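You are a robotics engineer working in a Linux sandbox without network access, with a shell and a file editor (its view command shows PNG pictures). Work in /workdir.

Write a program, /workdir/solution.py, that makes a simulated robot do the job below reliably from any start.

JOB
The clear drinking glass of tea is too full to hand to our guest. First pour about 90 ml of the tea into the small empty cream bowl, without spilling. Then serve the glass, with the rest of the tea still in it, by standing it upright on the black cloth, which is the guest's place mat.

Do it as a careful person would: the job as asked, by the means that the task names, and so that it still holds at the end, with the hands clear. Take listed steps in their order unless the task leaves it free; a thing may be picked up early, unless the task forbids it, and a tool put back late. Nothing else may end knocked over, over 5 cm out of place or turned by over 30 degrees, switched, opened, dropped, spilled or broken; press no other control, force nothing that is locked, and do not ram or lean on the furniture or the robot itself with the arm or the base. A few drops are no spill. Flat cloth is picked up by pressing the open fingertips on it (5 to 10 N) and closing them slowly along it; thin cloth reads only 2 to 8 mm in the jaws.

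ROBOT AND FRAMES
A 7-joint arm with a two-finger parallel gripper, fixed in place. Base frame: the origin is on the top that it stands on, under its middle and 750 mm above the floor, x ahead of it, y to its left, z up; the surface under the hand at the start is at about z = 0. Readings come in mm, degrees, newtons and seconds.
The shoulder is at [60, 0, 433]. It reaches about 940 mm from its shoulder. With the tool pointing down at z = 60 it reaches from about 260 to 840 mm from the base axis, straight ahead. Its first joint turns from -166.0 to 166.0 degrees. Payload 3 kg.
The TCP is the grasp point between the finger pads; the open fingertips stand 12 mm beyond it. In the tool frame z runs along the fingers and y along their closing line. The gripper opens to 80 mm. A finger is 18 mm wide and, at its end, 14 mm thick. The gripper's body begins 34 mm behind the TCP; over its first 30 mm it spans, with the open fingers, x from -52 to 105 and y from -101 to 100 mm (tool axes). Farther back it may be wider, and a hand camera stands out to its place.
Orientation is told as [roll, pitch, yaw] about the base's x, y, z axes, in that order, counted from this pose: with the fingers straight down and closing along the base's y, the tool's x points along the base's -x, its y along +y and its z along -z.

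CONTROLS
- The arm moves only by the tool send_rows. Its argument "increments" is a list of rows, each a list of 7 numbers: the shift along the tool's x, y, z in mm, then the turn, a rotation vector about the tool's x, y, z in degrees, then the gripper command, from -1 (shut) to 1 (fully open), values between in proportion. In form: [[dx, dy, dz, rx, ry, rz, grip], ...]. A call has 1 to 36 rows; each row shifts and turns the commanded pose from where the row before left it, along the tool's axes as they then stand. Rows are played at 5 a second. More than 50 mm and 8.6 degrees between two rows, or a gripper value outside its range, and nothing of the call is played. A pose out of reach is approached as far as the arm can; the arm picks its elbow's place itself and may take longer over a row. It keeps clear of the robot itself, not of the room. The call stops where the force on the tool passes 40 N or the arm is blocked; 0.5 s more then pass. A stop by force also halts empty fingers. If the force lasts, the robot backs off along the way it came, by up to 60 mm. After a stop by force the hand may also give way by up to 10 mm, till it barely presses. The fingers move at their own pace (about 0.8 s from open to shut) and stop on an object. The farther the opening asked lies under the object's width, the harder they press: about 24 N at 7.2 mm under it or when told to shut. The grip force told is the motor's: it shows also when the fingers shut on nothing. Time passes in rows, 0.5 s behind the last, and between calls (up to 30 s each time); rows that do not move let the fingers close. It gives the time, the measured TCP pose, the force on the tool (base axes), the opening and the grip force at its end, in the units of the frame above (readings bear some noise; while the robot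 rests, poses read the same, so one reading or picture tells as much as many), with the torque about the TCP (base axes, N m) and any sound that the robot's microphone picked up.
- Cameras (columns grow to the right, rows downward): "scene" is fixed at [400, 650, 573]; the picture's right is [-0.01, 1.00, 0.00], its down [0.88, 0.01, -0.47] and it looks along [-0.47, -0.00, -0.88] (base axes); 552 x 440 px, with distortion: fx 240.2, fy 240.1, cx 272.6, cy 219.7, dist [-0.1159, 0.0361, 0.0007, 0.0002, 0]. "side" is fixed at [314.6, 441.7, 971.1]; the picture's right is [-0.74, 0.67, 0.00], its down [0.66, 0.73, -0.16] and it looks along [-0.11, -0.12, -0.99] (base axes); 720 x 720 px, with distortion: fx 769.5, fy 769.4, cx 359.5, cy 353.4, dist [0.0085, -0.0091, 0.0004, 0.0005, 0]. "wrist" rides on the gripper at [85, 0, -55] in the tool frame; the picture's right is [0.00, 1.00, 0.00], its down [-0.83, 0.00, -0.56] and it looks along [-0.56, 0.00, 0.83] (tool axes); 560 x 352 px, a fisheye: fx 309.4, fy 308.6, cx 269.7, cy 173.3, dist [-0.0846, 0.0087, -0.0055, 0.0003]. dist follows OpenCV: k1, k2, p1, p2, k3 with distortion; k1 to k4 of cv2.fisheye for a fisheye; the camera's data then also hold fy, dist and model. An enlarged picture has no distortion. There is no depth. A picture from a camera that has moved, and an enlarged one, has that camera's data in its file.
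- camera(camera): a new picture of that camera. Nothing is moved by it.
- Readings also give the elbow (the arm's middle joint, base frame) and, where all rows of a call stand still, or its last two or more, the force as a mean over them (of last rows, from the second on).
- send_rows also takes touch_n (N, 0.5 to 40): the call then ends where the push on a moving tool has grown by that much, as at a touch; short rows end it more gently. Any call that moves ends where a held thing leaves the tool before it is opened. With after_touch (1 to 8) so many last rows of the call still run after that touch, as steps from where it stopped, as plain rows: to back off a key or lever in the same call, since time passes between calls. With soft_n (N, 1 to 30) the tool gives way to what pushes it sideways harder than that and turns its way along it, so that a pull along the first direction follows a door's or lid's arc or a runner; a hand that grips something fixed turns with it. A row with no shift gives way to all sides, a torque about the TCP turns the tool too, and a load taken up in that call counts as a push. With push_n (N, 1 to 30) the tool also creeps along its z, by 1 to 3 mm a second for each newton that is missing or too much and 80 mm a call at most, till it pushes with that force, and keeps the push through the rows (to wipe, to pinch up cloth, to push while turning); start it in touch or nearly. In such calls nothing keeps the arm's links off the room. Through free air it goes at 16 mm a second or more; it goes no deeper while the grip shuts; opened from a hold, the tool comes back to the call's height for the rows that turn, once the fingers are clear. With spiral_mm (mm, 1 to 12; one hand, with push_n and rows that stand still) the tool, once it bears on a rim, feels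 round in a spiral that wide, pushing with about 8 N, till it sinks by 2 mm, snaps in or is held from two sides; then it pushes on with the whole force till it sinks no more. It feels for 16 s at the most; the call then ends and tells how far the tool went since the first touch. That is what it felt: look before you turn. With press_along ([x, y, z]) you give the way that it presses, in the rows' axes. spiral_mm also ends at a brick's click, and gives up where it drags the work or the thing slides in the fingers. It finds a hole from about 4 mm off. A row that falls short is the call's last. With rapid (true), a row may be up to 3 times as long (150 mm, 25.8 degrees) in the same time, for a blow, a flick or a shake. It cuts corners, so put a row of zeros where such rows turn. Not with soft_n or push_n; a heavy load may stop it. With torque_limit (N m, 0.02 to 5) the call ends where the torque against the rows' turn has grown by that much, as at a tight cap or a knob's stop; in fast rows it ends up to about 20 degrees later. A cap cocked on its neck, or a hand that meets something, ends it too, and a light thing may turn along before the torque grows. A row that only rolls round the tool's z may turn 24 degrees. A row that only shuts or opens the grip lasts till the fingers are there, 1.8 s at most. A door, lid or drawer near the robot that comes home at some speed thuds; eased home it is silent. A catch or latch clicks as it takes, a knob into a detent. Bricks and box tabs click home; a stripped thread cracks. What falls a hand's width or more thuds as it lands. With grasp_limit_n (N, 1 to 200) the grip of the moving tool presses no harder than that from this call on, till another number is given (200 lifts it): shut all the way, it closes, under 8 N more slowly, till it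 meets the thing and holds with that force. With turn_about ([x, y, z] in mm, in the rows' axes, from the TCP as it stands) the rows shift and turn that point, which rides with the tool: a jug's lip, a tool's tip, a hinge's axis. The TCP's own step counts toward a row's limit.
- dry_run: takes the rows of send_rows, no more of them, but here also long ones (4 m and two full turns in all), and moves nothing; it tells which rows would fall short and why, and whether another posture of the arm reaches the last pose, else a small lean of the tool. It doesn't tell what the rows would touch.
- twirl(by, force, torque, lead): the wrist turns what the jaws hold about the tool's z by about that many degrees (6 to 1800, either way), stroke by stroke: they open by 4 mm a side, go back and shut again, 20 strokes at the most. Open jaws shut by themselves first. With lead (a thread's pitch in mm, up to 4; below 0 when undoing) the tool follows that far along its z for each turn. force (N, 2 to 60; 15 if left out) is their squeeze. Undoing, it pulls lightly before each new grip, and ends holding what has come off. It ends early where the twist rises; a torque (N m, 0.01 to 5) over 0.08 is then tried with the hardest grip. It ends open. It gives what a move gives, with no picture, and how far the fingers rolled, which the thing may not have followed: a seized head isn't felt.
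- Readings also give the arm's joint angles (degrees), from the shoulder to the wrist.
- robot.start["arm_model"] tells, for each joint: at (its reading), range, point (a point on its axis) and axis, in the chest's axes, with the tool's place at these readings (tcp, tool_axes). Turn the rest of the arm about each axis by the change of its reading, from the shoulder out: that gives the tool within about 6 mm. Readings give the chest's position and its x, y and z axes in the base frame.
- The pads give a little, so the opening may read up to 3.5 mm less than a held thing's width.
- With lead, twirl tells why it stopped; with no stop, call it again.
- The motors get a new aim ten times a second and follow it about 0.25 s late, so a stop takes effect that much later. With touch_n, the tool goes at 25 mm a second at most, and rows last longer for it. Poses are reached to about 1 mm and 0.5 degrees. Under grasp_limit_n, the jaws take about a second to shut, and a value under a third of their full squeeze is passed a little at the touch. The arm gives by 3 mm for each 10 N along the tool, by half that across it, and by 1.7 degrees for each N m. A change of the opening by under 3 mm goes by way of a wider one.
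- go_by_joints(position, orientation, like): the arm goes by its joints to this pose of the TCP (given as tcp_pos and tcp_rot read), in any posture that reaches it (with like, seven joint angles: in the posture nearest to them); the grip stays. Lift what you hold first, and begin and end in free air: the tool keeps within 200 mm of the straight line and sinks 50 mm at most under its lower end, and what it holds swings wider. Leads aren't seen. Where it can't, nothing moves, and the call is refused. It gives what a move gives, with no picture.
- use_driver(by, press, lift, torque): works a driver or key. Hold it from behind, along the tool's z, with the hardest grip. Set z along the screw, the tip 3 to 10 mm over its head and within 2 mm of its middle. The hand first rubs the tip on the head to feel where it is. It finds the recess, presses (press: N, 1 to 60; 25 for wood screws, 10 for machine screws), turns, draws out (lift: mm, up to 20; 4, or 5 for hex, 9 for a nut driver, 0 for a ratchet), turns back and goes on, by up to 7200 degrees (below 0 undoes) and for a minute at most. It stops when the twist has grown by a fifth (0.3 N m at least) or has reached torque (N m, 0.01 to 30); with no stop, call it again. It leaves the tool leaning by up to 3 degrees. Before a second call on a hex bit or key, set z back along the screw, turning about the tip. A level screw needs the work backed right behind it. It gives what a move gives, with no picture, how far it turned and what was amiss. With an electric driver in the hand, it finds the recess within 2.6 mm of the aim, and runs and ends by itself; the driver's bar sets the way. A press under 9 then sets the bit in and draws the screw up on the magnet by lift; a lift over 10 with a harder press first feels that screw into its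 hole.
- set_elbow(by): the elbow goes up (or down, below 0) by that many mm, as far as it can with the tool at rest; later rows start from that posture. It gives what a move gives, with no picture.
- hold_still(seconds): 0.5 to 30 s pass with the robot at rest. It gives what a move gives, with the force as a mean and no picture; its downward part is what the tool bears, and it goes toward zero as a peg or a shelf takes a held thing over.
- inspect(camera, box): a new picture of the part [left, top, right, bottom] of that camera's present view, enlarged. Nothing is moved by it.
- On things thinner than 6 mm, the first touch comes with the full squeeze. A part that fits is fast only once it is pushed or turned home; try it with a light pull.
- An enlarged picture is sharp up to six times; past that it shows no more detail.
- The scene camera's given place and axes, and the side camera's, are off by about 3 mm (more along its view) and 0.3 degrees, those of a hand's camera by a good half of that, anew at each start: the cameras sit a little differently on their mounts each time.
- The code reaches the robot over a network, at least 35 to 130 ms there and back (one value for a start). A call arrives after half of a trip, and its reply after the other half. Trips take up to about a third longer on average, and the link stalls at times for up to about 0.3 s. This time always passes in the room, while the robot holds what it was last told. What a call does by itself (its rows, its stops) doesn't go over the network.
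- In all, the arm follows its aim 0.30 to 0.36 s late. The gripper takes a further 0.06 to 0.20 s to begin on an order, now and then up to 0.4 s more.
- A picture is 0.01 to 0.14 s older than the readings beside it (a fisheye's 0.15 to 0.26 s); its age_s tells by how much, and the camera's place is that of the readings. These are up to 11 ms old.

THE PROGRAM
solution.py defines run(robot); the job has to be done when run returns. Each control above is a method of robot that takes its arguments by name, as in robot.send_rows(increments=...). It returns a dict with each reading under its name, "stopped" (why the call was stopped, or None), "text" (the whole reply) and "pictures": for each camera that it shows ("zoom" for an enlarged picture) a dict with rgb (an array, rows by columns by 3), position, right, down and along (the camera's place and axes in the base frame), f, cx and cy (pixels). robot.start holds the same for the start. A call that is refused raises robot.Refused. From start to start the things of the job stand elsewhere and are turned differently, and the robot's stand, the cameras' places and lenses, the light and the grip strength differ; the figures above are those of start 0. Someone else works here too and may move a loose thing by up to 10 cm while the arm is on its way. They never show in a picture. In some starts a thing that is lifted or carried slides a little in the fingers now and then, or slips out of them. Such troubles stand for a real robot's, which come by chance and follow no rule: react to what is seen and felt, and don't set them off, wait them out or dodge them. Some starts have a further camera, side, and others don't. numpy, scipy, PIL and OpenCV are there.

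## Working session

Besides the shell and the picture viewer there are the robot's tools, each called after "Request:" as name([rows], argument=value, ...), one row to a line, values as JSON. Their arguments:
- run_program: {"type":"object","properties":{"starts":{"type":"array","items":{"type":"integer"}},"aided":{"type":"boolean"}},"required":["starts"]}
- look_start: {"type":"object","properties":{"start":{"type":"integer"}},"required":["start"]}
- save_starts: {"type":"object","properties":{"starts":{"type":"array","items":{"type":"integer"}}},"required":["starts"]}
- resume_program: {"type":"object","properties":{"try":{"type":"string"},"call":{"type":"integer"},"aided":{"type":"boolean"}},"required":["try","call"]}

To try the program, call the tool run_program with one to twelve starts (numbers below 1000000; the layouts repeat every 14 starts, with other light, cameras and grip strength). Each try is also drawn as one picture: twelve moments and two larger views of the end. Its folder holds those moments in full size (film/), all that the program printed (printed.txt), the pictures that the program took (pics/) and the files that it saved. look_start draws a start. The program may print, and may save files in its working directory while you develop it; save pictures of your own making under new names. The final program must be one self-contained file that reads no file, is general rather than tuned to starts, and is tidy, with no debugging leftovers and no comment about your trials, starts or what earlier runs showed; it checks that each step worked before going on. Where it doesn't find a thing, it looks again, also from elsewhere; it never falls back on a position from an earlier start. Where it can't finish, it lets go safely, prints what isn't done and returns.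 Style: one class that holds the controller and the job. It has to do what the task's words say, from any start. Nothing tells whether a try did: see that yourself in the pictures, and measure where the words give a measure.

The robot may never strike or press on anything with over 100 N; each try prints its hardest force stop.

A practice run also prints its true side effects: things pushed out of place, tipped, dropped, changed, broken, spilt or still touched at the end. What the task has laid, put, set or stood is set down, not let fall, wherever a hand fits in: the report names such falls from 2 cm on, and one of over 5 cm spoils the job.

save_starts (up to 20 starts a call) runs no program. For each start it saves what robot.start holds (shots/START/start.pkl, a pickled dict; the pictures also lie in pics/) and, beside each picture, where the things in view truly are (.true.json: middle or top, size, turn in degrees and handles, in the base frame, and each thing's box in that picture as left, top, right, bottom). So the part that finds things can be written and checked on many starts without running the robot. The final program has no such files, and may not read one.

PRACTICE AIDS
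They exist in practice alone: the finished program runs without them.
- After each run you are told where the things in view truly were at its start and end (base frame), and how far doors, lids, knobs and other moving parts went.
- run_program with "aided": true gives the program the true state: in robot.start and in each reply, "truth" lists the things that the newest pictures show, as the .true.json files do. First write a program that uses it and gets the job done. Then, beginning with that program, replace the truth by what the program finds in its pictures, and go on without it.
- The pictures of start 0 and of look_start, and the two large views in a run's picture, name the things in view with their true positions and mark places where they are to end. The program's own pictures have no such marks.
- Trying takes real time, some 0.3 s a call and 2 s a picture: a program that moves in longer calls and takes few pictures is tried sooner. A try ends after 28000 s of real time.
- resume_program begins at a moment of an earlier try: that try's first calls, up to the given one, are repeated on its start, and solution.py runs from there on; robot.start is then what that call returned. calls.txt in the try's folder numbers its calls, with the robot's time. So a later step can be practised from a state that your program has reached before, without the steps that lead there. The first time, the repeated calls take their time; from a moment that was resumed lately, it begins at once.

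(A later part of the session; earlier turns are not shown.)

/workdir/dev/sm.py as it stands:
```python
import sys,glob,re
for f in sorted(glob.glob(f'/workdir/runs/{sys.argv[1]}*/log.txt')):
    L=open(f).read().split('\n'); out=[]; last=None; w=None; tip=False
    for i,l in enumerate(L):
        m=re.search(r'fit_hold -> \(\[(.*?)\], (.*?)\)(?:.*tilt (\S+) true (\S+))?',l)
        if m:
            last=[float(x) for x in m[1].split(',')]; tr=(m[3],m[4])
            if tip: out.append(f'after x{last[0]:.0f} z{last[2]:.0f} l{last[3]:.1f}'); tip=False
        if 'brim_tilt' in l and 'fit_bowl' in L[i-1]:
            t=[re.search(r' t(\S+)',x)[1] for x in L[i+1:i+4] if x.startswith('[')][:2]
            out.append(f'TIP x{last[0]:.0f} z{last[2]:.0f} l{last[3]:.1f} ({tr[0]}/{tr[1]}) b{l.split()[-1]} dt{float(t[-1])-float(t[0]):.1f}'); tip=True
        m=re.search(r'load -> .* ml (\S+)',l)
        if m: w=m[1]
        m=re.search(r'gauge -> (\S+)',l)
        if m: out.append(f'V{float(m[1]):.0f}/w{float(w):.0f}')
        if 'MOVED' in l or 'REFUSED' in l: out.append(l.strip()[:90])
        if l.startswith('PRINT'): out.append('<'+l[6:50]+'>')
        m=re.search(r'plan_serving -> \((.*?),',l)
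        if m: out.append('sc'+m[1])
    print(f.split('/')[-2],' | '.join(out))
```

Request:
run_program(starts=[140,144,146,149,13,104], aided=true)

```text
start 140: the program ran to its end; ended at 124 s after 52 calls; force stops 0; side effects: none; picture: runs/015_start140/film.png
truly, at the start (base frame, mm): brush water glass middle [302.0, 616.0, 46.0], turned 122.0 degrees; brush bowl middle [354.0, 350.0, 23.0], turned 77.0 degrees; work cloth middle [51.0, 500.0, 1.0]; wide cloud washi tape middle [-229.0, 565.0, 79.0], turned 63.0 degrees; pen case lid middle [-81.0, 500.0, 22.0], turned to -0.0 degrees (shut 0.0, open 115.0); wide garden washi tape middle [-258.0, 542.0, 88.0], turned 25.0 degrees; wash washi tape middle [-250.0, 446.0, 73.0], turned -123.0 degrees; blossom washi tape middle [-270.0, 450.0, 83.0], turned 53.0 degrees; narrow dotted washi tape middle [-241.0, 454.0, 63.0], turned 76.0 degrees; wide moss washi tape middle [-239.0, 525.0, 59.0], turned 40.0 degrees; pen case middle [-81.0, 500.0, 7.0], turned 45.0 degrees; wide leaf washi tape middle [-246.0, 481.0, 57.0], turned 55.0 degrees; glitter washi tape middle [-262.0, 431.0, 69.0], turned -23.0 degrees; narrow plain washi tape middle [-244.0, 498.0, 48.0], turned 2.0 degrees; wide heart washi tape middle [-279.0, 538.0, 72.0], turned 42.0 degrees; eraser middle [-148.0, 543.0, 7.0], turned 63.0 degrees
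truly, at the end (base frame, mm): brush water glass middle [59.0, 500.0, 47.0], turned 123.0 degrees; brush bowl middle [354.0, 350.0, 23.0], turned 77.0 degrees; work cloth middle [51.0, 500.0, 1.0]; pen case lid middle [-81.0, 500.0, 22.0], turned to -0.0 degrees (shut 0.0, open 115.0); pen case middle [-81.0, 500.0, 7.0], turned 45.0 degrees; rosy sticker pack middle [-196.0, 353.0, 39.0], turned 0.0 degrees; pebble sticker pack middle [-198.0, 335.0, 33.0], turned 0.0 degrees; landscape sticker pack middle [-203.0, 351.0, 38.0], turned 0.0 degrees; eraser middle [-148.0, 543.0, 7.0], turned 63.0 degrees; mini glue bottle middle [-173.0, 503.0, 11.0], turned -21.0 degrees; memo flag pack middle [-189.0, 435.0, 1.0], turned -26.0 degrees; memo block middle [-188.0, 483.0, 3.0], turned -29.0 degrees; vine sticker pack middle [-224.0, 370.0, 35.0], turned 0.0 degrees; checked sticker pack middle [-210.0, 294.0, 27.0], turned 0.0 degrees; toadstool sticker book middle [-215.0, 318.0, 26.0], turned 0.0 degrees; mini memo pad middle [-166.0, 559.0, 6.0], turned 63.0 degrees
truly, parts that move: pen case lid turns from 0 (shut) to 115 (open) degrees: -0 at the start, -0 to -0 on the way, -0 at the end; resin lamp switch slides from 0 (shut) to 12 (open) mm: 0 at the start, 0 to 0 on the way, 0 at the end; resin lamp drawer slides from 0 (shut) to 105 (open) mm: 0 at the start, 0 to 0 on the way, 0 at the end
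Done: about 89 ml are in the bowl, and the glass stands on the cloth.

start 144: the program ran to its end; ended at 206 s after 92 calls; force stops 0; side effects: none; picture: runs/015_start144/film.png
truly, at the start (base frame, mm): brush water glass middle [288.0, 715.0, 46.0], turned -140.0 degrees; brush bowl middle [256.0, 400.0, 23.0], turned 143.0 degrees; work cloth middle [51.0, 500.0, 1.0]
truly, at the end (base frame, mm): brush water glass middle [0.0, 480.0, 47.0], turned -94.0 degrees; brush bowl middle [256.0, 400.0, 23.0], turned 143.0 degrees; work cloth middle [51.0, 500.0, 1.0]; pen case lid middle [-81.0, 500.0, 22.0], turned to -0.0 degrees (shut 0.0, open 115.0); pen case middle [-81.0, 500.0, 7.0], turned 45.0 degrees; rosy sticker pack middle [-196.0, 353.0, 39.0], turned 0.0 degrees; landscape sticker pack middle [-203.0, 351.0, 38.0], turned 0.0 degrees; pebble sticker pack middle [-198.0, 335.0, 33.0], turned 0.0 degrees; eraser middle [-148.0, 543.0, 7.0], turned 63.0 degrees; bunny sticker book middle [-215.0, 357.0, 29.0], turned 0.0 degrees; memo flag pack middle [-189.0, 435.0, 1.0], turned -26.0 degrees; bear sticker book middle [-215.0, 336.0, 27.0], turned 0.0 degrees; mini glue bottle middle [-173.0, 503.0, 11.0], turned -21.0 degrees; vine sticker pack middle [-224.0, 370.0, 35.0], turned 0.0 degrees; checked sticker pack middle [-210.0, 294.0, 27.0], turned 0.0 degrees; toadstool sticker book middle [-214.0, 318.0, 26.0], turned 0.0 degrees
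truly, parts that move: resin lamp switch slides from 0 (shut) to 12 (open) mm: 0 at the start, 0 to 0 on the way, 0 at the end; resin lamp drawer slides from 0 (shut) to 105 (open) mm: 0 at the start, 0 to 0 on the way, 0 at the end; pen case lid turns from 0 (shut) to 115 (open) degrees: -0 at the start, -0 to -0 on the way, -0 at the end
Setback: the glass has slid too far in the fingers.
Setback while letting go: the glass is not in the fingers.
Setback: the glass is no longer where it was seen.
Done: about 94 ml are in the bowl, and the glass stands on the cloth.

start 146: the program ran to its end; ended at 125 s after 52 calls; force stops 0; side effects: none; picture: runs/015_start146/film.png
truly, at the start (base frame, mm): brush water glass middle [339.0, 773.0, 46.0], turned 161.0 degrees; brush bowl middle [300.0, 393.0, 23.0], turned 129.0 degrees; work cloth middle [51.0, 500.0, 1.0]; pen case lid middle [-81.0, 500.0, 22.0], turned to -0.0 degrees (shut 0.0, open 115.0)
truly, at the end (base frame, mm): brush water glass middle [40.0, 499.0, 47.0], turned -153.0 degrees; brush bowl middle [300.0, 393.0, 23.0], turned 129.0 degrees; work cloth middle [51.0, 500.0, 1.0]; pen case lid middle [-81.0, 500.0, 22.0], turned to -0.0 degrees (shut 0.0, open 115.0); pen case middle [-81.0, 500.0, 7.0], turned 45.0 degrees; rosy sticker pack middle [-196.0, 353.0, 39.0], turned 0.0 degrees; landscape sticker pack middle [-203.0, 351.0, 38.0], turned 0.0 degrees; pebble sticker pack middle [-198.0, 335.0, 33.0], turned 0.0 degrees; eraser middle [-148.0, 543.0, 7.0], turned 63.0 degrees; mini glue bottle middle [-173.0, 503.0, 11.0], turned -21.0 degrees; memo flag pack middle [-189.0, 435.0, 1.0], turned -26.0 degrees; bunny sticker book middle [-215.0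, 357.0, 29.0], turned 0.0 degrees; bear sticker book middle [-215.0, 336.0, 27.0], turned 0.0 degrees; memo block middle [-188.0, 483.0, 3.0], turned -29.0 degrees; vine sticker pack middle [-224.0, 370.0, 35.0], turned 0.0 degrees; checked sticker pack middle [-210.0, 294.0, 27.0], turned 0.0 degrees
truly, parts that move: pen case lid turns from 0 (shut) to 115 (open) degrees: -0 at the start, -0 to -0 on the way, -0 at the end; resin lamp switch slides from 0 (shut) to 12 (open) mm: 0 at the start, 0 to 0 on the way, 0 at the end; resin lamp drawer slides from 0 (shut) to 105 (open) mm: 0 at the start, 0 to 0 on the way, 0 at the end
Done: about 95 ml are in the bowl, and the glass stands on the cloth.

start 149: the program ran to its end; ended at 124 s after 52 calls; force stops 0; side effects: none; picture: runs/015_start149/film.png
truly, at the start (base frame, mm): brush water glass middle [229.0, 765.0, 46.0], turned -95.0 degrees; brush bowl middle [395.0, 416.0, 23.0], turned -163.0 degrees; work cloth middle [51.0, 500.0, 1.0]
truly, at the end (base frame, mm): brush water glass middle [39.0, 500.0, 47.0], turned -66.0 degrees; brush bowl middle [395.0, 416.0, 23.0], turned -163.0 degrees; work cloth middle [51.0, 500.0, 1.0]; pen case lid middle [-81.0, 500.0, 22.0], turned to -0.0 degrees (shut 0.0, open 115.0); pen case middle [-81.0, 500.0, 7.0], turned 45.0 degrees; rosy sticker pack middle [-196.0, 353.0, 39.0], turned 0.0 degrees; landscape sticker pack middle [-203.0, 351.0, 38.0], turned 0.0 degrees; pebble sticker pack middle [-198.0, 335.0, 33.0], turned 0.0 degrees; eraser middle [-148.0, 543.0, 7.0], turned 63.0 degrees; mini glue bottle middle [-173.0, 503.0, 11.0], turned -21.0 degrees; memo flag pack middle [-189.0, 435.0, 1.0], turned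 -26.0 degrees; bunny sticker book middle [-215.0, 357.0, 29.0], turned 0.0 degrees; memo block middle [-188.0, 483.0, 3.0], turned -29.0 degrees; vine sticker pack middle [-224.0, 370.0, 35.0], turned 0.0 degrees; toadstool sticker book middle [-214.0, 318.0, 26.0], turned 0.0 degrees; checked sticker pack middle [-210.0, 294.0, 27.0], turned 0.0 degrees
truly, parts that move: resin lamp switch slides from 0 (shut) to 12 (open) mm: 0 at the start, 0 to 0 on the way, 0 at the end; resin lamp drawer slides from 0 (shut) to 105 (open) mm: 0 at the start, 0 to 0 on the way, 0 at the end; pen case lid turns from 0 (shut) to 115 (open) degrees: -0 at the start, -0 to -0 on the way, -0 at the end
Done: about 86 ml are in the bowl, and the glass stands on the cloth.

start 13: the program ran to its end; ended at 451 s after 192 calls; force stops 0; side effects: none; picture: runs/015_start13/film.png
truly, at the start (base frame, mm): brush water glass middle [825.0, -412.0, 46.0], turned -78.0 degrees; brush bowl middle [448.0, -491.0, 23.0], turned 146.0 degrees; work cloth middle [500.0, -121.0, 1.0]; pen case lid middle [500.0, 11.0, 22.0], turned to -0.0 degrees (shut 0.0, open 115.0); pen case middle [500.0, 11.0, 7.0], turned -45.0 degrees
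truly, at the end (base frame, mm): brush water glass middle [479.0, -119.0, 47.0], turned -43.0 degrees; brush bowl middle [448.0, -491.0, 23.0], turned 146.0 degrees; work cloth middle [500.0, -121.0, 1.0]; pen case lid middle [500.0, 11.0, 22.0], turned to -0.0 degrees (shut 0.0, open 115.0); pen case middle [500.0, 11.0, 7.0], turned -45.0 degrees; rosy sticker pack middle [353.0, 125.0, 39.0], turned -90.0 degrees; pebble sticker pack middle [335.0, 127.0, 33.0], turned -90.0 degrees; landscape sticker pack middle [351.0, 133.0, 38.0], turned -90.0 degrees; bunny sticker book middle [357.0, 144.0, 29.0], turned -90.0 degrees; checked sticker pack middle [294.0, 139.0, 27.0], turned -90.0 degrees; bear sticker book middle [335.0, 144.0, 27.0], turned -90.0 degrees; toadstool sticker book middle [318.0, 144.0, 26.0], turned -90.0 degrees; memo flag pack middle [435.0, 118.0, 1.0], turned -116.0 degrees; star sticker book middle [301.0, 144.0, 25.0], turned -90.0 degrees; vine sticker pack middle [370.0, 154.0, 35.0], turned -90.0 degrees; bunny sticker pack middle [318.0, 153.0, 34.0], turned -90.0 degrees
truly, parts that move: pen case lid turns from 0 (shut) to 115 (open) degrees: -0 at the start, -0 to -0 on the way, -0 at the end; resin lamp switch slides from 0 (shut) to 12 (open) mm: 0 at the start, 0 to 0 on the way, 0 at the end; resin lamp drawer slides from 0 (shut) to 105 (open) mm: 0 at the start, 0 to 0 on the way, 0 at the end
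Setback: the hand was stopped in row 9: the held thing left the tool; the commanded pose is now the measured one.
Setback: the glass has slid too far in the fingers.
Setback: the glass has slid too far in the fingers.
Setback: the hand was stopped in row 11: the held thing left the tool; the commanded pose is now the measured one.
Done: about 80 ml are in the bowl, and the glass stands on the cloth.

start 104: the program ran to its end; ended at 125 s after 52 calls; force stops 0; side effects: none; picture: runs/015_start104/film.png
truly, at the start (base frame, mm): brush water glass middle [339.0, 773.0, 46.0], turned 161.0 degrees; brush bowl middle [300.0, 393.0, 23.0], turned 129.0 degrees; work cloth middle [51.0, 500.0, 1.0]; pen case lid middle [-81.0, 500.0, 22.0], turned to -0.0 degrees (shut 0.0, open 115.0); pen case middle [-81.0, 500.0, 7.0], turned 45.0 degrees; eraser middle [-148.0, 543.0, 7.0], turned 63.0 degrees; mini glue bottle middle [-173.0, 503.0, 11.0], turned -21.0 degrees; wide cloud washi tape middle [-229.0, 565.0, 79.0], turned 63.0 degrees; rosy sticker pack middle [-196.0, 353.0, 39.0], turned 0.0 degrees
truly, at the end (base frame, mm): brush water glass middle [42.0, 501.0, 47.0], turned -152.0 degrees; brush bowl middle [300.0, 393.0, 23.0], turned 129.0 degrees; work cloth middle [51.0, 500.0, 1.0]; pen case lid middle [-81.0, 500.0, 22.0], turned to -0.0 degrees (shut 0.0, open 115.0); pen case middle [-81.0, 500.0, 7.0], turned 45.0 degrees; rosy sticker pack middle [-196.0, 353.0, 39.0], turned 0.0 degrees; landscape sticker pack middle [-203.0, 351.0, 38.0], turned 0.0 degrees; pebble sticker pack middle [-198.0, 335.0, 33.0], turned 0.0 degrees; eraser middle [-148.0, 543.0, 7.0], turned 63.0 degrees; mini glue bottle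 middle [-173.0, 503.0, 11.0], turned -21.0 degrees; memo flag pack middle [-189.0, 435.0, 1.0], turned -26.0 degrees; bunny sticker book middle [-215.0, 357.0, 29.0], turned 0.0 degrees; memo block middle [-188.0, 483.0, 3.0], turned -29.0 degrees; bear sticker book middle [-215.0, 336.0, 27.0], turned 0.0 degrees; vine sticker pack middle [-224.0, 370.0, 35.0], turned 0.0 degrees; toadstool sticker book middle [-214.0, 318.0, 26.0], turned 0.0 degrees
truly, parts that move: pen case lid turns from 0 (shut) to 115 (open) degrees: -0 at the start, -0 to -0 on the way, -0 at the end; resin lamp switch slides from 0 (shut) to 12 (open) mm: 0 at the start, 0 to 0 on the way, 0 at the end; resin lamp drawer slides from 0 (shut) to 105 (open) mm: 0 at the start, 0 to 0 on the way, 0 at the end
Done: about 93 ml are in the bowl, and the glass stands on the cloth.
```

```bash
cd /workdir; python dev/sm.py 015 | sed 's/MOVED[^|]*|//g'; cut -c1-210 runs/015_start144/log.txt | grep -v MOVED
```

```text
015_start104 V189/w194 | TIP x46 z-2 l-14.4 (27.5/28) b57.72 dt3.3 | after x45 z-2 l-14.2 | V95/w97 | sc0.18 | <Done: about 93 ml are in the bowl, and the g>
015_start13 V191/w204 | <Setback: the hand was stopped in row 9: the > | V190/w194 | TIP x46 z3 l-11.1 (26.6/26) b57.21 dt3.4 | after x42 z3 l-20.1 | V137/w137 | <Setback: the glass has slid too far in the f> | <Setback: the glass has slid too far in the f> | <Setback: the hand was stopped in row 11: the> | V133/w135 | TIP x45 z5 l-12.2 (28.5/29) b57.21 dt3.0 | after x44 z8 l-11.5 | V112/w116 | sc0.24 | <Done: about 80 ml are in the bowl, and the g>
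015_start140 V190/w186 | TIP x46 z-4 l-14.2 (26.2/26) b57.53 dt3.4 | after x45 z0 l-12.5 | V101/w91 | sc0.28 | <Done: about 89 ml are in the bowl, and the g>
015_start144 <Setback: the glass has slid too far in the f> | <Setback while letting go: the glass is not i> | sc4.98 | sc7.88 | sc3.51 | sc2.85 | sc2.85 | sc1.99 | sc1.68 | sc1.57 | sc1.55 | sc1.55 | <Setback: the glass is no longer where it was> | V186/w190 | TIP x37 z5 l-7.9 (26.3/27) b58.18 dt3.3 | after x37 z7 l-5.3 | V93/w89 | sc0.47 | <Done: about 94 ml are in the bowl, and the g>
015_start146 V190/w190 | TIP x44 z-2 l-14.6 (29.1/30) b57.43 dt3.3 | after x44 z-1 l-13.9 | V95/w99 | sc0.14 | <Done: about 95 ml are in the bowl, and the g>
015_start149 V190/w193 | TIP x45 z-2 l-13.2 (27.9/27) b57.51 dt3.4 | after x45 z-2 l-13.1 | V104/w101 | sc0.14 | <Done: about 86 ml are in the bowl, and the g>
    #4 fit_glass -> ([286.8, 716.1, 89.6], 0.72)  err [-1.1, 1.1]
    #5 fit_bowl -> ([255.4, 402.0], 0.99)  err [-0.7, 2.0]
    #5 look_for glass bowl -> {glass:[286.8, 716.1], bowl:[255.4, 402.0]} 
[6 23s] go_by t4.7  [201.0, 374.5, 400.0] q [67, -24, 2, 148, 1, 56, -1] F [0.4, 0.2, 0.4] w 79.9 0.0 
    #10 fit_glass -> ([287.3, 707.9, 92.2], 0.79)  err [-0.7, -7.1]
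    #11 fit_bowl -> ([253.7, 397.6], 0.97)  err [-2.3, -2.4]
    #11 look_for glass bowl -> {glass:[287.3, 707.9], bowl:[253.7, 397.6]} 
    #11 plan_posture -> (102.20, [27.3, 27.3, 33.9, 122.8, 113.8, 33.2, 25.6]) 
[12 101s] go_by t29.0  [317.4, 571.3, 260.2] q [27, 27, 34, 123, 114, 33, 25] F [-1.1, 0.5, 0.3] w 79.9 0.1 
    #13 fit_mount -> ([83.5, 0.0, -53.5], 0.95) 
    #14 fit_glass -> ([288.4, 714.3, 91.2], 0.79)  err [0.4, -0.7]
[15 110s] send_8 t32.0  [299.0, 660.4, 139.5] q [36, 55, 30, 102, 122, 41, 8] F [-0.2, 0.1, -0.5] w 79.9 0.1 
    #16 fit_glass -> ([288.0, 713.9, 92.0], 0.71)  err [0.0, -1.1]
[17 117s] send_18 t37.3  [298.8, 660.3, 46.1] q [39, 69, 26, 92, 120, 44, 5] F [0.4, -0.6, -1.1] w 79.9 0.0 
    #18 fit_glass -> ([288.1, 715.0, 91.6], 0.52)  err [0.1, -0.0]
[19 122s] send_8 t39.7  [293.7, 685.2, 47.0] q [42, 71, 27, 87, 120, 42, 7] F [-0.8, 0.2, 0.3] w 79.9 0.1 
    #20 fit_glass -> ([288.4, 713.7, 91.8], 0.68)  err [0.4, -1.3]
[21 127s] send_7 t42.0  [289.1, 706.9, 47.1] q [44, 73, 27, 82, 119, 40, 9] F [0.8, -0.9, 0.2] w 79.9 0.1 
[22 130s] send_1 t43.7  [289.1, 707.1, 47.1] q [44, 73, 27, 82, 119, 40, 9] F [0.78, -0.4, 0.29] w 75.5 27.1 
    #23 fit_hold -> ([45.2, 0.4, -2.5, -13.4], 0.96)  err [0.9, 0.8, -0.4] tilt 0.7 true 0
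    #23 fit_level -> (62.78, 0.58)  ml 190.6
[24 143s] send_11 t48.2  [289.0, 705.8, 115.7] q [42, 63, 29, 90, 121, 39, 10] F [-0.1, 0.4, -4.3] w 78.6 27.2 
    #25 fit_hold -> ([16.1, 0.2, 4.5, -12.4], 0.99)  err [0.6, 0.4, -0.3] tilt 1.1 true 0
PRINT Setback: the glass has slid too far in the fingers.
[26 162s] send_4 t52.3 stopped in row 4: the held thing left the tool; the commande [288.9, 706.5, 146.5] q [40, 59, 30, 93, 122, 38, 11] F [-0.4, -0.2, 0.2] w 0.0 19.9 
[27 168s] send_2 t53.4  [289.3, 705.9, 145.9] q [40, 59, 30, 93, 122, 39, 10] F [0.4, -0.9, 0.7] w 0.0 19.7 
PRINT Setback while letting go: the glass is not in the fingers.
    #31 fit_bowl -> ([257.5, 390.5], 0.93)  err [1.5, -9.5]
    #31 look_for glass bowl -> {bowl:[257.5, 390.5]} 
[32 193s] go_by t59.8  [240.4, 356.5, 400.7] q [62, -24, 2, 148, 1, 56, -1] F [-0.3, 0.1, -0.2] w 0.0 20.5 
    #36 fit_glass -> ([302.0, 721.2, 89.8], 0.68)  err [-1.0, 1.2]
    #37 fit_bowl -> ([255.4, 402.1], 0.99)  err [-0.6, 2.1]
    #37 look_for glass bowl -> {glass:[302.0, 721.2], bowl:[255.4, 402.1]} 
    #37 plan_pour -> (1.57, -25.92, [109.9, 44.0, -21.2, 122.4, -52.5, 74.1, -21.6]) 
    #37 plan_serving -> (4.98, [0.0, 420.1], 158.13) 
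    #37 plan_pour -> (0.19, 39.08, [99.8, 31.8, -15.3, 152.5, -134.6, 74.1, 8.1]) 
    #37 plan_serving -> (7.88, [80.0, 540.1], 77.88) 
    #37 plan_pour -> (0.44, -5.92, [81.0, 37.0, 8.3, 132.8, -85.3, 83.3, -10.2]) 
    #37 plan_serving -> (3.51, [100.0, 520.1], 25.60) 
    #37 plan_pour -> (0.32, 4.08, [63.6, 37.8, 24.0, 138.6, -101.0, 90.6, -8.8]) 
    #37 plan_serving -> (2.85, [100.0, 520.1], 25.60) 
    #37 plan_pour -> (0.22, 14.08, [49.3, 40.0, 34.7, 144.6, -116.5, 96.5, -10.2]) 
    #37 plan_serving -> (2.85, [100.0, 520.1], 25.60) 
    #37 plan_pour -> (0.92, 109.08, [84.0, 40.8, -37.4, 147.6, 124.0, 98.0, 11.6]) 
    #37 plan_serving -> (1.99, [0.0, 440.1], 147.77) 
    #37 plan_pour -> (0.30, 124.08, [69.7, 39.3, -28.7, 138.7, 102.8, 93.7, 9.3]) 
    #37 plan_serving -> (1.68, [0.0, 440.1], 147.77) 
    #37 plan_pour -> (0.41, 134.08, [53.3, 37.8, -14.1, 132.8, 87.3, 86.6, 10.0]) 
    #37 plan_serving -> (1.57, [0.0, 440.1], 147.77) 
    #37 plan_pour -> (0.23, 89.08, [35.4, 30.9, 9.6, 152.9, 136.1, 76.6, -6.0]) 
    #37 plan_serving -> (1.55, [0.0, 440.1], 147.77) 
    #37 plan_pour -> (0.11, 94.08, [13.4, 35.2, 26.5, 149.9, 125.0, 66.3, -10.5]) 
    #37 plan_serving -> (1.55, [0.0, 440.1], 147.77) 
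    #37 plan_posture -> (101.45, [28.2, 29.4, 33.2, 119.5, 112.7, 31.9, 26.9]) 
[38 263s] go_by t84.0  [329.4, 583.8, 260.0] q [28, 29, 33, 120, 113, 32, 26] F [1.1, 0.4, -0.1] w 0.0 20.0 
    #39 fit_mount -> ([77.5, 3.0, -62.8], 0.08) 
PRINT Setback: the glass is no longer where it was seen.
[40 270s] send_1 t86.0  [329.6, 583.7, 260.0] q [28, 29, 33, 120, 113, 32, 27] F [0.1, 0.1, 0.3] w 79.4 0.0 
    #44 fit_glass -> ([302.0, 721.4, 89.8], 0.70)  err [-1.0, 1.4]
    #45 fit_bowl -> ([255.4, 402.1], 0.99)  err [-0.6, 2.1]
    #45 look_for glass bowl -> {glass:[302.0, 721.4], bowl:[255.4, 402.1]} 
[46 298s] go_by t92.5  [205.4, 372.9, 400.0] q [67, -24, 2, 148, 1, 56, -1] F [0.0, -0.6, 0.9] w 79.4 0.1 
    #50 fit_glass -> ([302.0, 721.3, 89.5], 0.70)  err [-1.0, 1.3]
    #51 fit_bowl -> ([255.4, 402.1], 0.99)  err [-0.6, 2.1]
    #51 look_for glass bowl -> {glass:[302.0, 721.3], bowl:[255.4, 402.1]} 
    #51 plan_posture -> (101.45, [28.3, 29.4, 33.2, 119.4, 112.7, 31.9, 26.9]) 
[52 374s] go_by t117.2  [329.8, 583.9, 260.2] q [28, 29, 33, 119, 112, 32, 28] F [0.2, -0.1, -1.3] w 79.4 0.1 
    #53 fit_mount -> ([84.0, -0.1, -53.8], 0.95) 
    #54 fit_glass -> ([303.6, 718.8, 90.9], 0.75)  err [0.6, -1.2]
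[55 385s] send_8 t120.2  [315.5, 666.1, 139.7] q [36, 56, 29, 99, 120, 41, 10] F [-0.4, -0.2, -1.2] w 79.4 0.1 
    #56 fit_glass -> ([303.4, 719.5, 91.8], 0.71)  err [0.4, -0.5]
[57 393s] send_18 t125.5  [315.1, 666.5, 46.9] q [39, 70, 26, 89, 118, 44, 7] F [-0.3, -0.5, 0.8] w 79.4 0.2 
    #58 fit_glass -> ([303.1, 720.3, 91.8], 0.51)  err [0.1, 0.3]
[59 399s] send_8 t128.0  [310.3, 691.5, 46.6] q [42, 72, 26, 84, 118, 42, 9] F [0.6, 0.7, 0.5] w 79.4 0.0 
    #60 fit_glass -> ([303.8, 719.5, 92.0], 0.64)  err [0.8, -0.5]
[61 404s] send_7 t130.6 stopped in row 7: the force on the tool changed by as much a [306.2, 713.4, 46.6] q [44, 74, 27, 79, 118, 40, 11] F [-0.7, 0.7, -0.2] w 79.4 0.0 
[62 407s] send_1 t132.1  [306.0, 713.4, 46.6] q [44, 74, 27, 79, 118, 40, 11] F [0.0, -0.2, -0.3] w 74.2 27.0 
    #63 fit_hold -> ([45.6, 0.3, -1.5, -12.9], 0.98)  err [0.6, 0.6, -0.3] tilt 0.8 true 0
    #63 fit_level -> (61.65, 0.58)  ml 186.3
[64 418s] send_11 t136.6  [305.4, 710.6, 116.0] q [41, 64, 30, 88, 119, 38, 11] F [-0.4, -0.4, -4.6] w 74.2 27.6 
    #65 fit_hold -> ([46.0, 0.2, -1.1, -11.9], 0.98)  err [1.4, -0.1, -0.3] tilt 1.5 true 0
[66 437s] hold_ t148.7  [305.4, 710.6, 115.8] q [41, 64, 30, 88, 119, 38, 11] F [-0.06, 0.06, -4.49] w 74.2 27.4 
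    #66 load -> 4.49  ml 189.6
    #66 gauge -> 186.29 
    #66 brim_tilt -> 40.28 
    #66 plan_pour -> (0.10, 99.08, [12.5, 42.4, 24.9, 144.7, 116.6, 64.7, -11.3]) 
[67 461s] send_22 t154.4  [273.6, 280.5, 130.6] q [12, 20, 24, 157, 115, 41, 0] F [0.1, -0.1, -4.6] w 74.9 27.0 
    #68 fit_hold -> ([37.2, 0.3, 6.4, -5.9], 0.94)  err [1.0, 0.3, -0.5] tilt 34.0 true 32
    #68 fit_bowl -> ([255.9, 401.0], 1.00)  err [-0.1, 1.0]
[69 478s] send_5 t157.8  [268.4, 317.0, 116.8] q [14, 27, 24, 153, 119, 45, -5] F [-0.3, 0.7, -5.0] w 74.9 27.4 
    #70 fit_hold -> ([36.7, 0.2, 4.7, -7.9], 0.98)  err [0.9, 0.0, 0.3] tilt 26.3 true 27
    #70 fit_bowl -> ([256.0, 400.9], 1.00)  err [-0.0, 0.9]
    #70 brim_tilt -> 58.18 
[71 491s] send_3 t160.6  [266.7, 327.5, 117.2] q [16, 27, 26, 152, 122, 42, -4] F [-0.3, 0.7, -4.4] w 74.9 27.3 
[72 516s] send_13 t163.9  [266.8, 327.1, 117.7] q [17, 26, 24, 152, 122, 43, -3] F [0.2, -0.7, -4.4] w 74.9 26.6 
[73 521s] send_4 t165.4  [273.7, 282.4, 139.7] q [12, 19, 23, 158, 114, 45, 1] F [0.2, -0.2, -2.9] w 74.9 27.0 
[74 525s] send_9 t167.8  [256.1, 391.7, 126.6] q [11, 42, 24, 146, 115, 69, -11] F [-0.3, 0.4, -3.2] w 74.9 27.0 
    #75 fit_hold -> ([37.1, 0.5, 6.6, -5.3], 0.76)  err [0.8, -0.1, -0.9] tilt 2.8 true 1
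    #75 fit_level -> (36.62, 0.77)  ml 92.7
[76 544s] hold_ t179.9  [256.1, 391.8, 127.0] q [11, 42, 24, 146, 115, 69, -11] F [0.01, 0.03, -3.5] w 74.9 27.1 
    #76 load -> 3.50  ml 88.7
    #76 gauge -> 92.71 
    #79 look_for -> {} 
    #79 plan_serving -> (0.47, [0.0, 480.1], 137.13) 
[80 565s] send_14 t186.8  [6.6, 473.7, 125.4] q [34, 51, 35, 137, 104, 59, -8] F [0.6, -0.6, -4.0] w 74.9 27.3 
    #81 fit_hold -> ([37.2, 0.5, 6.5, -5.1], 0.93)  err [1.1, 0.3, -0.9] tilt 0.5 true 2
[82 576s] send_10 t191.3  [6.5, 473.4, 77.5] q [37, 59, 31, 131, 102, 59, -11] F [0.3, 0.5, -3.5] w 74.9 27.0 
    #83 fit_hold -> ([35.7, 0.0, 6.4, -8.6], 0.84)  err [0.0, -0.5, 1.6] tilt 3.0 true 2
[84 589s] send_23 t195.8 stopped in row 15: the force on the tool changed by as much  [7.2, 473.3, 57.2] q [38, 62, 30, 129, 102, 58, -12] F [-0.1, -0.6, -3.0] w 74.9 26.9 
[85 592s] send_1 t197.3  [7.2, 473.3, 57.2] q [38, 62, 30, 129, 102, 58, -12] F [1.1, 1.4, -0.3] w 79.8 0.1 
[86 593s] send_2 t198.4  [11.9, 469.0, 57.1] q [38, 61, 30, 130, 101, 58, -11] F [-0.2, 0.7, 0.1] w 79.8 0.1 
[87 595s] send_9 t200.8  [43.7, 438.5, 56.9] q [34, 59, 27, 133, 96, 61, -11] F [-0.5, -0.2, 0.5] w 79.8 0.1 
[88 598s] send_12 t203.9  [108.6, 377.3, 259.3] q [23, -2, 38, 162, 94, 63, 23] F [-0.7, -0.5, 0.6] w 79.8 0.2 
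    #92 fit_glass -> ([-0.8, 482.3, 87.8], 0.45)  err [-0.8, 2.3]
    #92 look_for glass -> {glass:[-0.8, 482.3]} 
    #92 on_cloth -> True 
PRINT Done: about 94 ml are in the bowl, and the glass stands on the cloth.
```

```bash
cd /workdir; cut -c1-200 runs/015_start13/log.txt | grep -v -e MOVED -e 'plan_pour' -e 'plan_serving' -e fit_bowl -e look_for -e fit_glass -e fit_mount | sed 's/ q \[[^]]*\]//'
```

```text
[6 23s] go_by t5.2  [373.7, -247.7, 400.2] F [-0.7, 0.4, -0.2] w 79.9 0.1 
    #11 plan_posture -> (-8.30, [-15.8, 37.4, -20.6, 103.6, 132.1, 37.5, 42.9]) 
[12 117s] go_by t31.3  [683.2, -389.6, 259.6] F [0.3, -0.2, 0.2] w 79.9 0.1 
[15 127s] send_8 t34.6  [769.2, -404.0, 140.8] F [-0.5, -0.1, 0.6] w 79.9 0.1 
[17 135s] send_18 t40.1  [770.9, -403.7, 47.3] F [0.0, -0.3, 0.3] w 79.9 0.1 
[19 141s] send_8 t42.8  [796.6, -407.3, 46.9] F [0.4, 0.0, -0.1] w 79.9 0.1 
[21 147s] send_7 t45.3  [817.0, -409.6, 48.2] F [-0.5, -1.1, 0.3] w 79.9 0.0 
[22 152s] send_1 t47.5  [817.2, -409.4, 48.2] F [-0.68, -0.32, 0.29] w 75.4 28.5 
    #23 fit_hold -> ([43.7, 0.1, -3.2, -15.4], 0.86)  err [0.6, -0.2, -0.5] tilt 1.4 true 0
    #23 fit_level -> (62.95, 0.75)  ml 191.3
[24 164s] send_11 t52.2  [816.2, -410.5, 117.9] F [0.0, -0.6, -4.5] w 75.4 28.9 
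    #25 fit_hold -> ([44.0, -0.1, -2.0, -14.2], 0.96)  err [0.2, -0.3, -0.1] tilt 1.2 true 1
[26 186s] hold_ t64.5  [816.3, -410.5, 117.9] F [-0.02, 0.04, -4.63] w 75.4 28.7 
    #26 load -> 4.63  ml 203.9
    #26 gauge -> 191.31 
    #26 brim_tilt -> 39.03 
[27 200s] send_26 t67.5 stopped in row 9: the held thing left the tool; the commande [719.4, -457.4, 119.9] F [1.6, 1.1, -1.3] w 0.2 23.2 
PRINT Setback: the hand was stopped in row 9: the held thing left the tool; the commanded pose is now the measured one.
[28 205s] send_1 t69.2  [720.7, -458.1, 120.2] F [0.5, 0.8, 0.7] w 80.0 0.0 
[29 207s] send_2 t70.3  [714.7, -457.6, 119.7] F [-0.5, -0.1, 0.8] w 80.0 0.1 
[30 210s] send_9 t73.0  [671.7, -451.5, 119.7] F [0.4, -0.4, 0.1] w 80.0 0.2 
[31 213s] send_9 t75.6  [581.6, -440.5, 259.7] F [1.0, -0.1, 0.2] w 80.0 0.1 
[37 236s] go_by t82.8  [370.9, -251.3, 399.7] F [0.3, 1.4, -0.5] w 80.0 0.2 
    #42 plan_posture -> (-4.16, [-17.4, 35.6, -22.6, 107.6, 126.0, 43.9, 43.8]) 
[43 289s] go_by t107.9  [655.4, -400.3, 260.5] F [-0.2, -0.8, -0.2] w 80.0 0.1 
[46 297s] send_8 t111.2  [743.8, -407.7, 140.1] F [0.3, 0.1, 0.3] w 80.0 0.1 
[48 303s] send_18 t116.6  [744.8, -407.8, 46.9] F [0.8, 0.1, -0.4] w 80.0 0.0 
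[50 308s] send_8 t119.3  [770.5, -409.5, 45.9] F [-0.3, 0.0, 0.5] w 80.0 0.1 
[52 313s] send_7 t121.8 stopped in row 7: the force on the tool changed by as much a [789.6, -411.1, 46.1] F [0.2, -0.8, 0.7] w 80.0 0.0 
[53 316s] send_1 t123.5  [790.1, -411.2, 46.3] F [0.5, 0.2, -0.3] w 74.1 29.2 
    #54 fit_hold -> ([46.4, 0.4, 0.4, -13.1], 0.85)  err [0.6, 0.4, -0.2] tilt 0.8 true 0
    #54 fit_level -> (62.63, 0.75)  ml 190.1
[55 330s] send_11 t128.2  [786.6, -410.0, 116.6] F [-0.3, 0.4, -4.8] w 73.7 27.9 
    #56 fit_hold -> ([46.1, 0.2, 2.9, -11.7], 0.90)  err [1.1, 0.1, -0.5] tilt 1.5 true 1
[57 355s] hold_ t140.6  [786.5, -410.0, 116.2] F [0.04, 0.02, -4.53] w 73.7 28.9 
    #57 load -> 4.53  ml 193.7
    #57 gauge -> 190.09 
    #57 brim_tilt -> 39.34 
[58 395s] send_25 t147.1  [322.3, -474.5, 132.5] F [0.2, -0.7, -4.6] w 73.7 28.5 
    #59 fit_hold -> ([46.5, 0.0, 4.3, -9.6], 0.95)  err [1.2, -0.3, 0.0] tilt 30.3 true 28
[60 417s] send_6 t151.0  [359.5, -480.5, 110.4] F [0.5, 0.4, -4.2] w 73.7 28.6 
    #61 fit_hold -> ([46.2, 0.2, 2.7, -11.1], 0.92)  err [1.7, 0.7, -0.2] tilt 26.6 true 26
    #61 brim_tilt -> 57.21 
[62 438s] send_3 t154.4  [368.3, -480.7, 110.2] F [-0.6, 0.1, -5.2] w 74.4 29.0 
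[63 458s] send_13 t157.8  [369.1, -481.2, 109.5] F [0.2, -0.4, -3.3] w 74.3 29.3 
[64 460s] send_4 t159.4  [323.6, -475.7, 131.6] F [-0.2, -0.2, -4.0] w 74.3 29.6 
[65 465s] send_9 t162.0  [438.5, -490.3, 117.9] F [-0.2, 0.0, -3.8] w 74.3 29.1 
    #66 fit_hold -> ([42.1, 0.0, 2.8, -20.1], 0.94)  err [1.3, 0.4, -0.1] tilt 7.9 true 6
    #66 fit_level -> (48.80, 0.90)  ml 137.4
[67 487s] hold_ t174.3  [438.4, -490.1, 117.9] F [0.07, -0.06, -3.97] w 74.3 28.7 
    #67 load -> 3.97  ml 136.6
    #67 gauge -> 137.43 
PRINT Setback: the glass has slid too far in the fingers.
[68 490s] send_2 t175.5  [438.5, -490.0, 123.1] F [-0.8, -0.6, -4.6] w 74.3 29.3 
[69 498s] send_18 t179.9  [782.6, -411.0, 123.3] F [0.1, 0.1, -5.0] w 74.6 29.5 
    #70 fit_hold -> ([40.9, 0.2, 9.1, -10.8], 0.85)  err [0.5, 0.3, -0.2] tilt 9.4 true 9
[71 508s] send_9 t184.5  [780.9, -411.0, 75.0] F [0.9, -0.3, -3.2] w 74.6 29.1 
    #72 fit_hold -> ([41.0, 0.5, 8.3, -11.1], 0.84)  err [1.1, 0.6, -0.3] tilt 0.1 true 0
[73 519s] send_22 t189.3 stopped in row 16: the force on the tool changed by as much  [781.7, -411.4, 53.2] F [-0.4, 0.2, -2.7] w 74.6 29.1 
[74 521s] send_1 t190.5  [781.8, -411.5, 54.1] F [-0.1, -0.1, 0.6] w 80.1 0.1 
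[75 522s] send_2 t191.7  [775.9, -411.3, 53.2] F [-0.1, 0.2, -0.2] w 80.1 0.1 
[76 524s] send_9 t194.3  [732.4, -408.2, 53.7] F [-0.6, 0.5, 0.2] w 80.1 0.1 
[77 528s] send_12 t197.5  [643.1, -399.9, 261.4] F [-0.5, -0.2, -0.3] w 80.1 0.1 
[83 544s] go_by t204.5  [370.7, -252.2, 400.1] F [0.7, -0.3, -0.7] w 80.1 0.1 
    #88 plan_posture -> (-4.33, [-17.5, 35.5, -22.6, 107.7, 126.0, 43.9, 43.7]) 
[89 588s] go_by t227.8  [654.6, -402.2, 260.0] F [-0.2, 0.3, -0.2] w 80.1 0.0 
[92 595s] send_8 t231.1  [741.2, -409.1, 140.2] F [0.1, 0.0, 0.3] w 80.1 0.0 
[94 600s] send_18 t236.7  [743.0, -407.6, 47.1] F [0.0, -0.5, -0.2] w 80.1 0.0 
[96 604s] send_8 t239.3  [768.3, -410.4, 47.1] F [0.8, 0.3, 0.2] w 80.1 0.0 
[98 608s] send_7 t241.9 stopped in row 7: the force on the tool changed by as much a [789.7, -410.7, 47.8] F [0.2, 0.5, 0.7] w 80.1 0.1 
[99 611s] send_1 t243.6  [789.6, -410.9, 48.1] F [0.2, -1.4, 0.1] w 74.1 29.4 
    #100 fit_hold -> ([44.7, 0.1, -0.1, -13.0], 0.81)  err [1.1, 0.7, 0.3] tilt 0.7 true 0
    #100 fit_level -> (47.80, 0.85)  ml 133.7
[101 623s] send_11 t247.8  [787.9, -412.4, 115.9] F [0.1, 0.0, -4.3] w 77.2 28.8 
    #102 fit_hold -> ([12.9, -0.4, 6.3, -9.1], 0.81)  err [0.5, 1.6, -0.3] tilt 4.3 true 3
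PRINT Setback: the glass has slid too far in the fingers.
[103 629s] send_4 t250.4  [787.0, -411.9, 147.6] F [-0.2, -1.0, -3.4] w 77.2 28.4 
[104 631s] send_2 t251.6  [788.9, -413.0, 149.6] F [-0.1, 0.4, -4.1] w 77.2 28.8 
    #105 fit_hold -> ([12.9, -0.2, 6.4, -8.6], 0.84)  err [1.7, 1.4, -0.4] tilt 0.6 true 3
[106 639s] send_10 t256.1  [788.9, -412.5, 100.1] F [0.8, 0.2, -4.6] w 77.2 29.1 
    #107 fit_hold -> ([13.0, -0.4, 6.4, -8.7], 0.79)  err [1.3, 1.9, -0.8] tilt 0.2 true 3
[108 648s] send_19 t261.0 stopped in row 14: the force on the tool changed by as much  [788.7, -413.2, 81.4] F [1.1, -0.1, -2.5] w 77.2 29.0 
[109 650s] send_1 t262.6  [788.6, -413.0, 81.2] F [0.1, 1.5, 0.2] w 80.4 0.0 
[110 651s] send_3 t264.0  [783.2, -413.0, 67.6] F [1.2, -0.8, -0.5] w 80.4 0.0 
[111 653s] send_9 t266.6  [739.3, -409.6, 69.1] F [0.2, 0.5, -0.3] w 80.4 0.1 
[112 656s] send_11 t269.6  [649.7, -400.8, 259.4] F [-0.2, 0.9, -0.5] w 80.4 0.1 
[118 670s] go_by t276.1  [370.6, -252.0, 399.7] F [0.0, -0.5, 0.9] w 80.4 0.1 
    #123 plan_posture -> (-4.31, [-17.5, 35.6, -22.6, 107.5, 126.0, 43.9, 43.8]) 
[124 710s] go_by t299.1  [655.2, -401.6, 260.1] F [-0.2, 0.5, -0.6] w 80.4 0.1 
[127 718s] send_8 t302.3  [743.8, -409.3, 141.6] F [-0.4, -0.3, 0.7] w 80.4 0.0 
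[129 724s] send_18 t307.8  [744.3, -408.5, 47.4] F [0.7, -0.3, 0.8] w 80.4 0.1 
[131 728s] send_8 t310.4  [769.7, -410.1, 47.7] F [0.4, 0.1, 0.0] w 80.4 0.1 
[133 731s] send_7 t312.9  [792.0, -411.4, 47.8] F [-0.8, 0.2, -0.2] w 80.4 0.0 
[134 733s] send_1 t314.7  [792.0, -411.3, 47.8] F [-0.36, -0.18, 0.1] w 74.1 29.0 
    #135 fit_hold -> ([44.6, 0.3, -1.7, -13.5], 0.82)  err [0.8, 0.2, -0.5] tilt 0.3 true 0
    #135 fit_level -> (48.17, 0.85)  ml 135.1
[136 745s] send_11 t319.2 stopped in row 11: the held thing left the tool; the command [789.0, -412.5, 117.7] F [-0.1, 0.2, 0.1] w 0.1 22.4 
PRINT Setback: the hand was stopped in row 11: the held thing left the tool; the commanded pose is now the measured one.
[137 749s] send_1 t320.9  [789.0, -412.5, 117.7] F [-0.1, -0.5, -0.4] w 79.7 0.0 
[138 750s] send_2 t322.1  [783.2, -411.9, 117.4] F [0.6, 0.0, -0.6] w 79.7 0.1 
[139 752s] send_9 t324.6  [740.0, -408.9, 118.2] F [-0.3, -0.8, 0.3] w 79.7 0.0 
[140 754s] send_9 t327.2  [649.8, -402.1, 259.5] F [-0.1, 0.3, 0.4] w 79.7 0.1 
[146 769s] go_by t334.4  [369.7, -253.1, 400.5] F [0.3, 0.1, -0.2] w 79.7 0.0 
    #151 plan_posture -> (-4.57, [-17.7, 34.5, -22.7, 109.3, 126.3, 44.2, 42.8]) 
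[152 815s] go_by t356.2  [645.9, -400.2, 260.1] F [1.1, -0.2, 0.4] w 79.7 0.1 
[155 823s] send_8 t359.6  [735.0, -407.4, 140.1] F [0.1, -0.1, 0.5] w 79.7 0.0 
[157 832s] send_18 t365.0  [734.9, -408.3, 47.7] F [0.5, 0.3, -0.3] w 79.7 0.1 
[159 836s] send_8 t367.7  [760.7, -411.1, 47.0] F [-0.2, -0.9, 0.8] w 79.7 0.1 
[161 840s] send_7 t370.2 stopped in row 7: the force on the tool changed by as much a [780.8, -412.5, 46.5] F [-0.2, 0.2, -0.2] w 79.7 0.0 
[162 843s] send_1 t372.8  [779.9, -412.2, 47.2] F [0.3, -0.1, -0.5] w 74.2 29.6 
    #163 fit_hold -> ([45.8, 0.3, -0.6, -14.4], 0.77)  err [1.3, 0.2, 0.3] tilt 0.3 true 0
    #163 fit_level -> (47.69, 0.83)  ml 133.3
[164 852s] send_11 t376.9  [778.1, -410.5, 119.0] F [0.1, 1.1, -3.9] w 74.2 28.9 
    #165 fit_hold -> ([46.3, 0.2, -0.1, -13.0], 0.94)  err [1.4, -0.5, -0.0] tilt 1.3 true 0
[166 874s] hold_ t389.0  [778.0, -410.7, 118.9] F [-0.03, 0.07, -3.95] w 74.2 28.7 
    #166 load -> 3.95  ml 134.6
    #166 gauge -> 133.28 
    #166 brim_tilt -> 51.33 
[167 888s] send_24 t396.0  [322.5, -472.8, 129.7] F [-1.3, -0.2, -3.4] w 74.1 28.2 
    #168 fit_hold -> ([45.2, 0.1, 4.8, -12.6], 0.89)  err [1.5, 0.3, -0.6] tilt 28.1 true 29
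[169 898s] send_5 t399.4  [357.3, -478.2, 111.1] F [0.2, -0.5, -4.0] w 74.1 28.7 
    #170 fit_hold -> ([45.3, -0.0, 5.0, -12.2], 0.96)  err [0.9, -0.4, -0.5] tilt 28.5 true 29
    #170 brim_tilt -> 57.21 
[171 906s] send_3 t402.4  [366.7, -480.1, 111.5] F [0.2, 0.0, -3.8] w 74.1 28.7 
[172 922s] send_11 t405.4  [366.8, -480.0, 111.9] F [0.0, 0.8, -3.7] w 74.1 28.3 
[173 927s] send_4 t407.0  [321.1, -476.1, 134.7] F [-0.1, 0.3, -3.6] w 74.1 28.7 
[174 934s] send_9 t409.6  [434.5, -487.9, 117.9] F [0.1, 0.4, -3.0] w 74.2 28.8 
    #175 fit_hold -> ([43.8, -0.2, 7.8, -11.5], 0.92)  err [1.6, -0.4, 0.3] tilt 0.5 true 0
    #175 fit_level -> (41.84, 0.82)  ml 111.7
[176 960s] hold_ t421.8  [434.6, -487.7, 117.8] F [0.0, 0.02, -3.77] w 74.2 29.1 
    #176 load -> 3.77  ml 116.2
    #176 gauge -> 111.66 
[180 984s] send_19 t429.8  [466.3, -127.9, 119.9] F [-0.8, -0.3, -3.5] w 74.2 28.7 
    #181 fit_hold -> ([42.4, 0.4, 10.2, -8.3], 0.75)  err [1.0, 0.7, 0.3] tilt 3.2 true 3
[182 995s] send_9 t434.3  [467.0, -127.8, 72.8] F [-0.6, 0.0, -3.9] w 74.2 28.6 
    #183 fit_hold -> ([42.7, 0.3, 10.5, -7.7], 0.67)  err [0.8, 0.3, 0.3] tilt 1.1 true 1
[184 1008s] send_21 t439.3 stopped in row 14: the force on the tool changed by as much  [467.6, -126.4, 54.3] F [0.4, -0.2, -4.0] w 74.4 29.5 
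[185 1013s] send_1 t440.9  [467.2, -127.4, 54.4] F [0.2, -0.6, -0.1] w 80.1 0.0 
[186 1014s] send_2 t442.1  [462.2, -129.7, 54.5] F [-0.7, -0.5, 0.6] w 80.1 0.0 
[187 1021s] send_9 t444.7  [425.7, -154.7, 54.5] F [0.0, -0.3, -0.4] w 80.1 0.1 
[188 1026s] send_12 t447.9  [350.9, -204.8, 260.5] F [0.5, -1.0, 0.0] w 80.1 0.1 
    #192 on_cloth -> True 
PRINT Done: about 80 ml are in the bowl, and the glass stands on the cloth.
```

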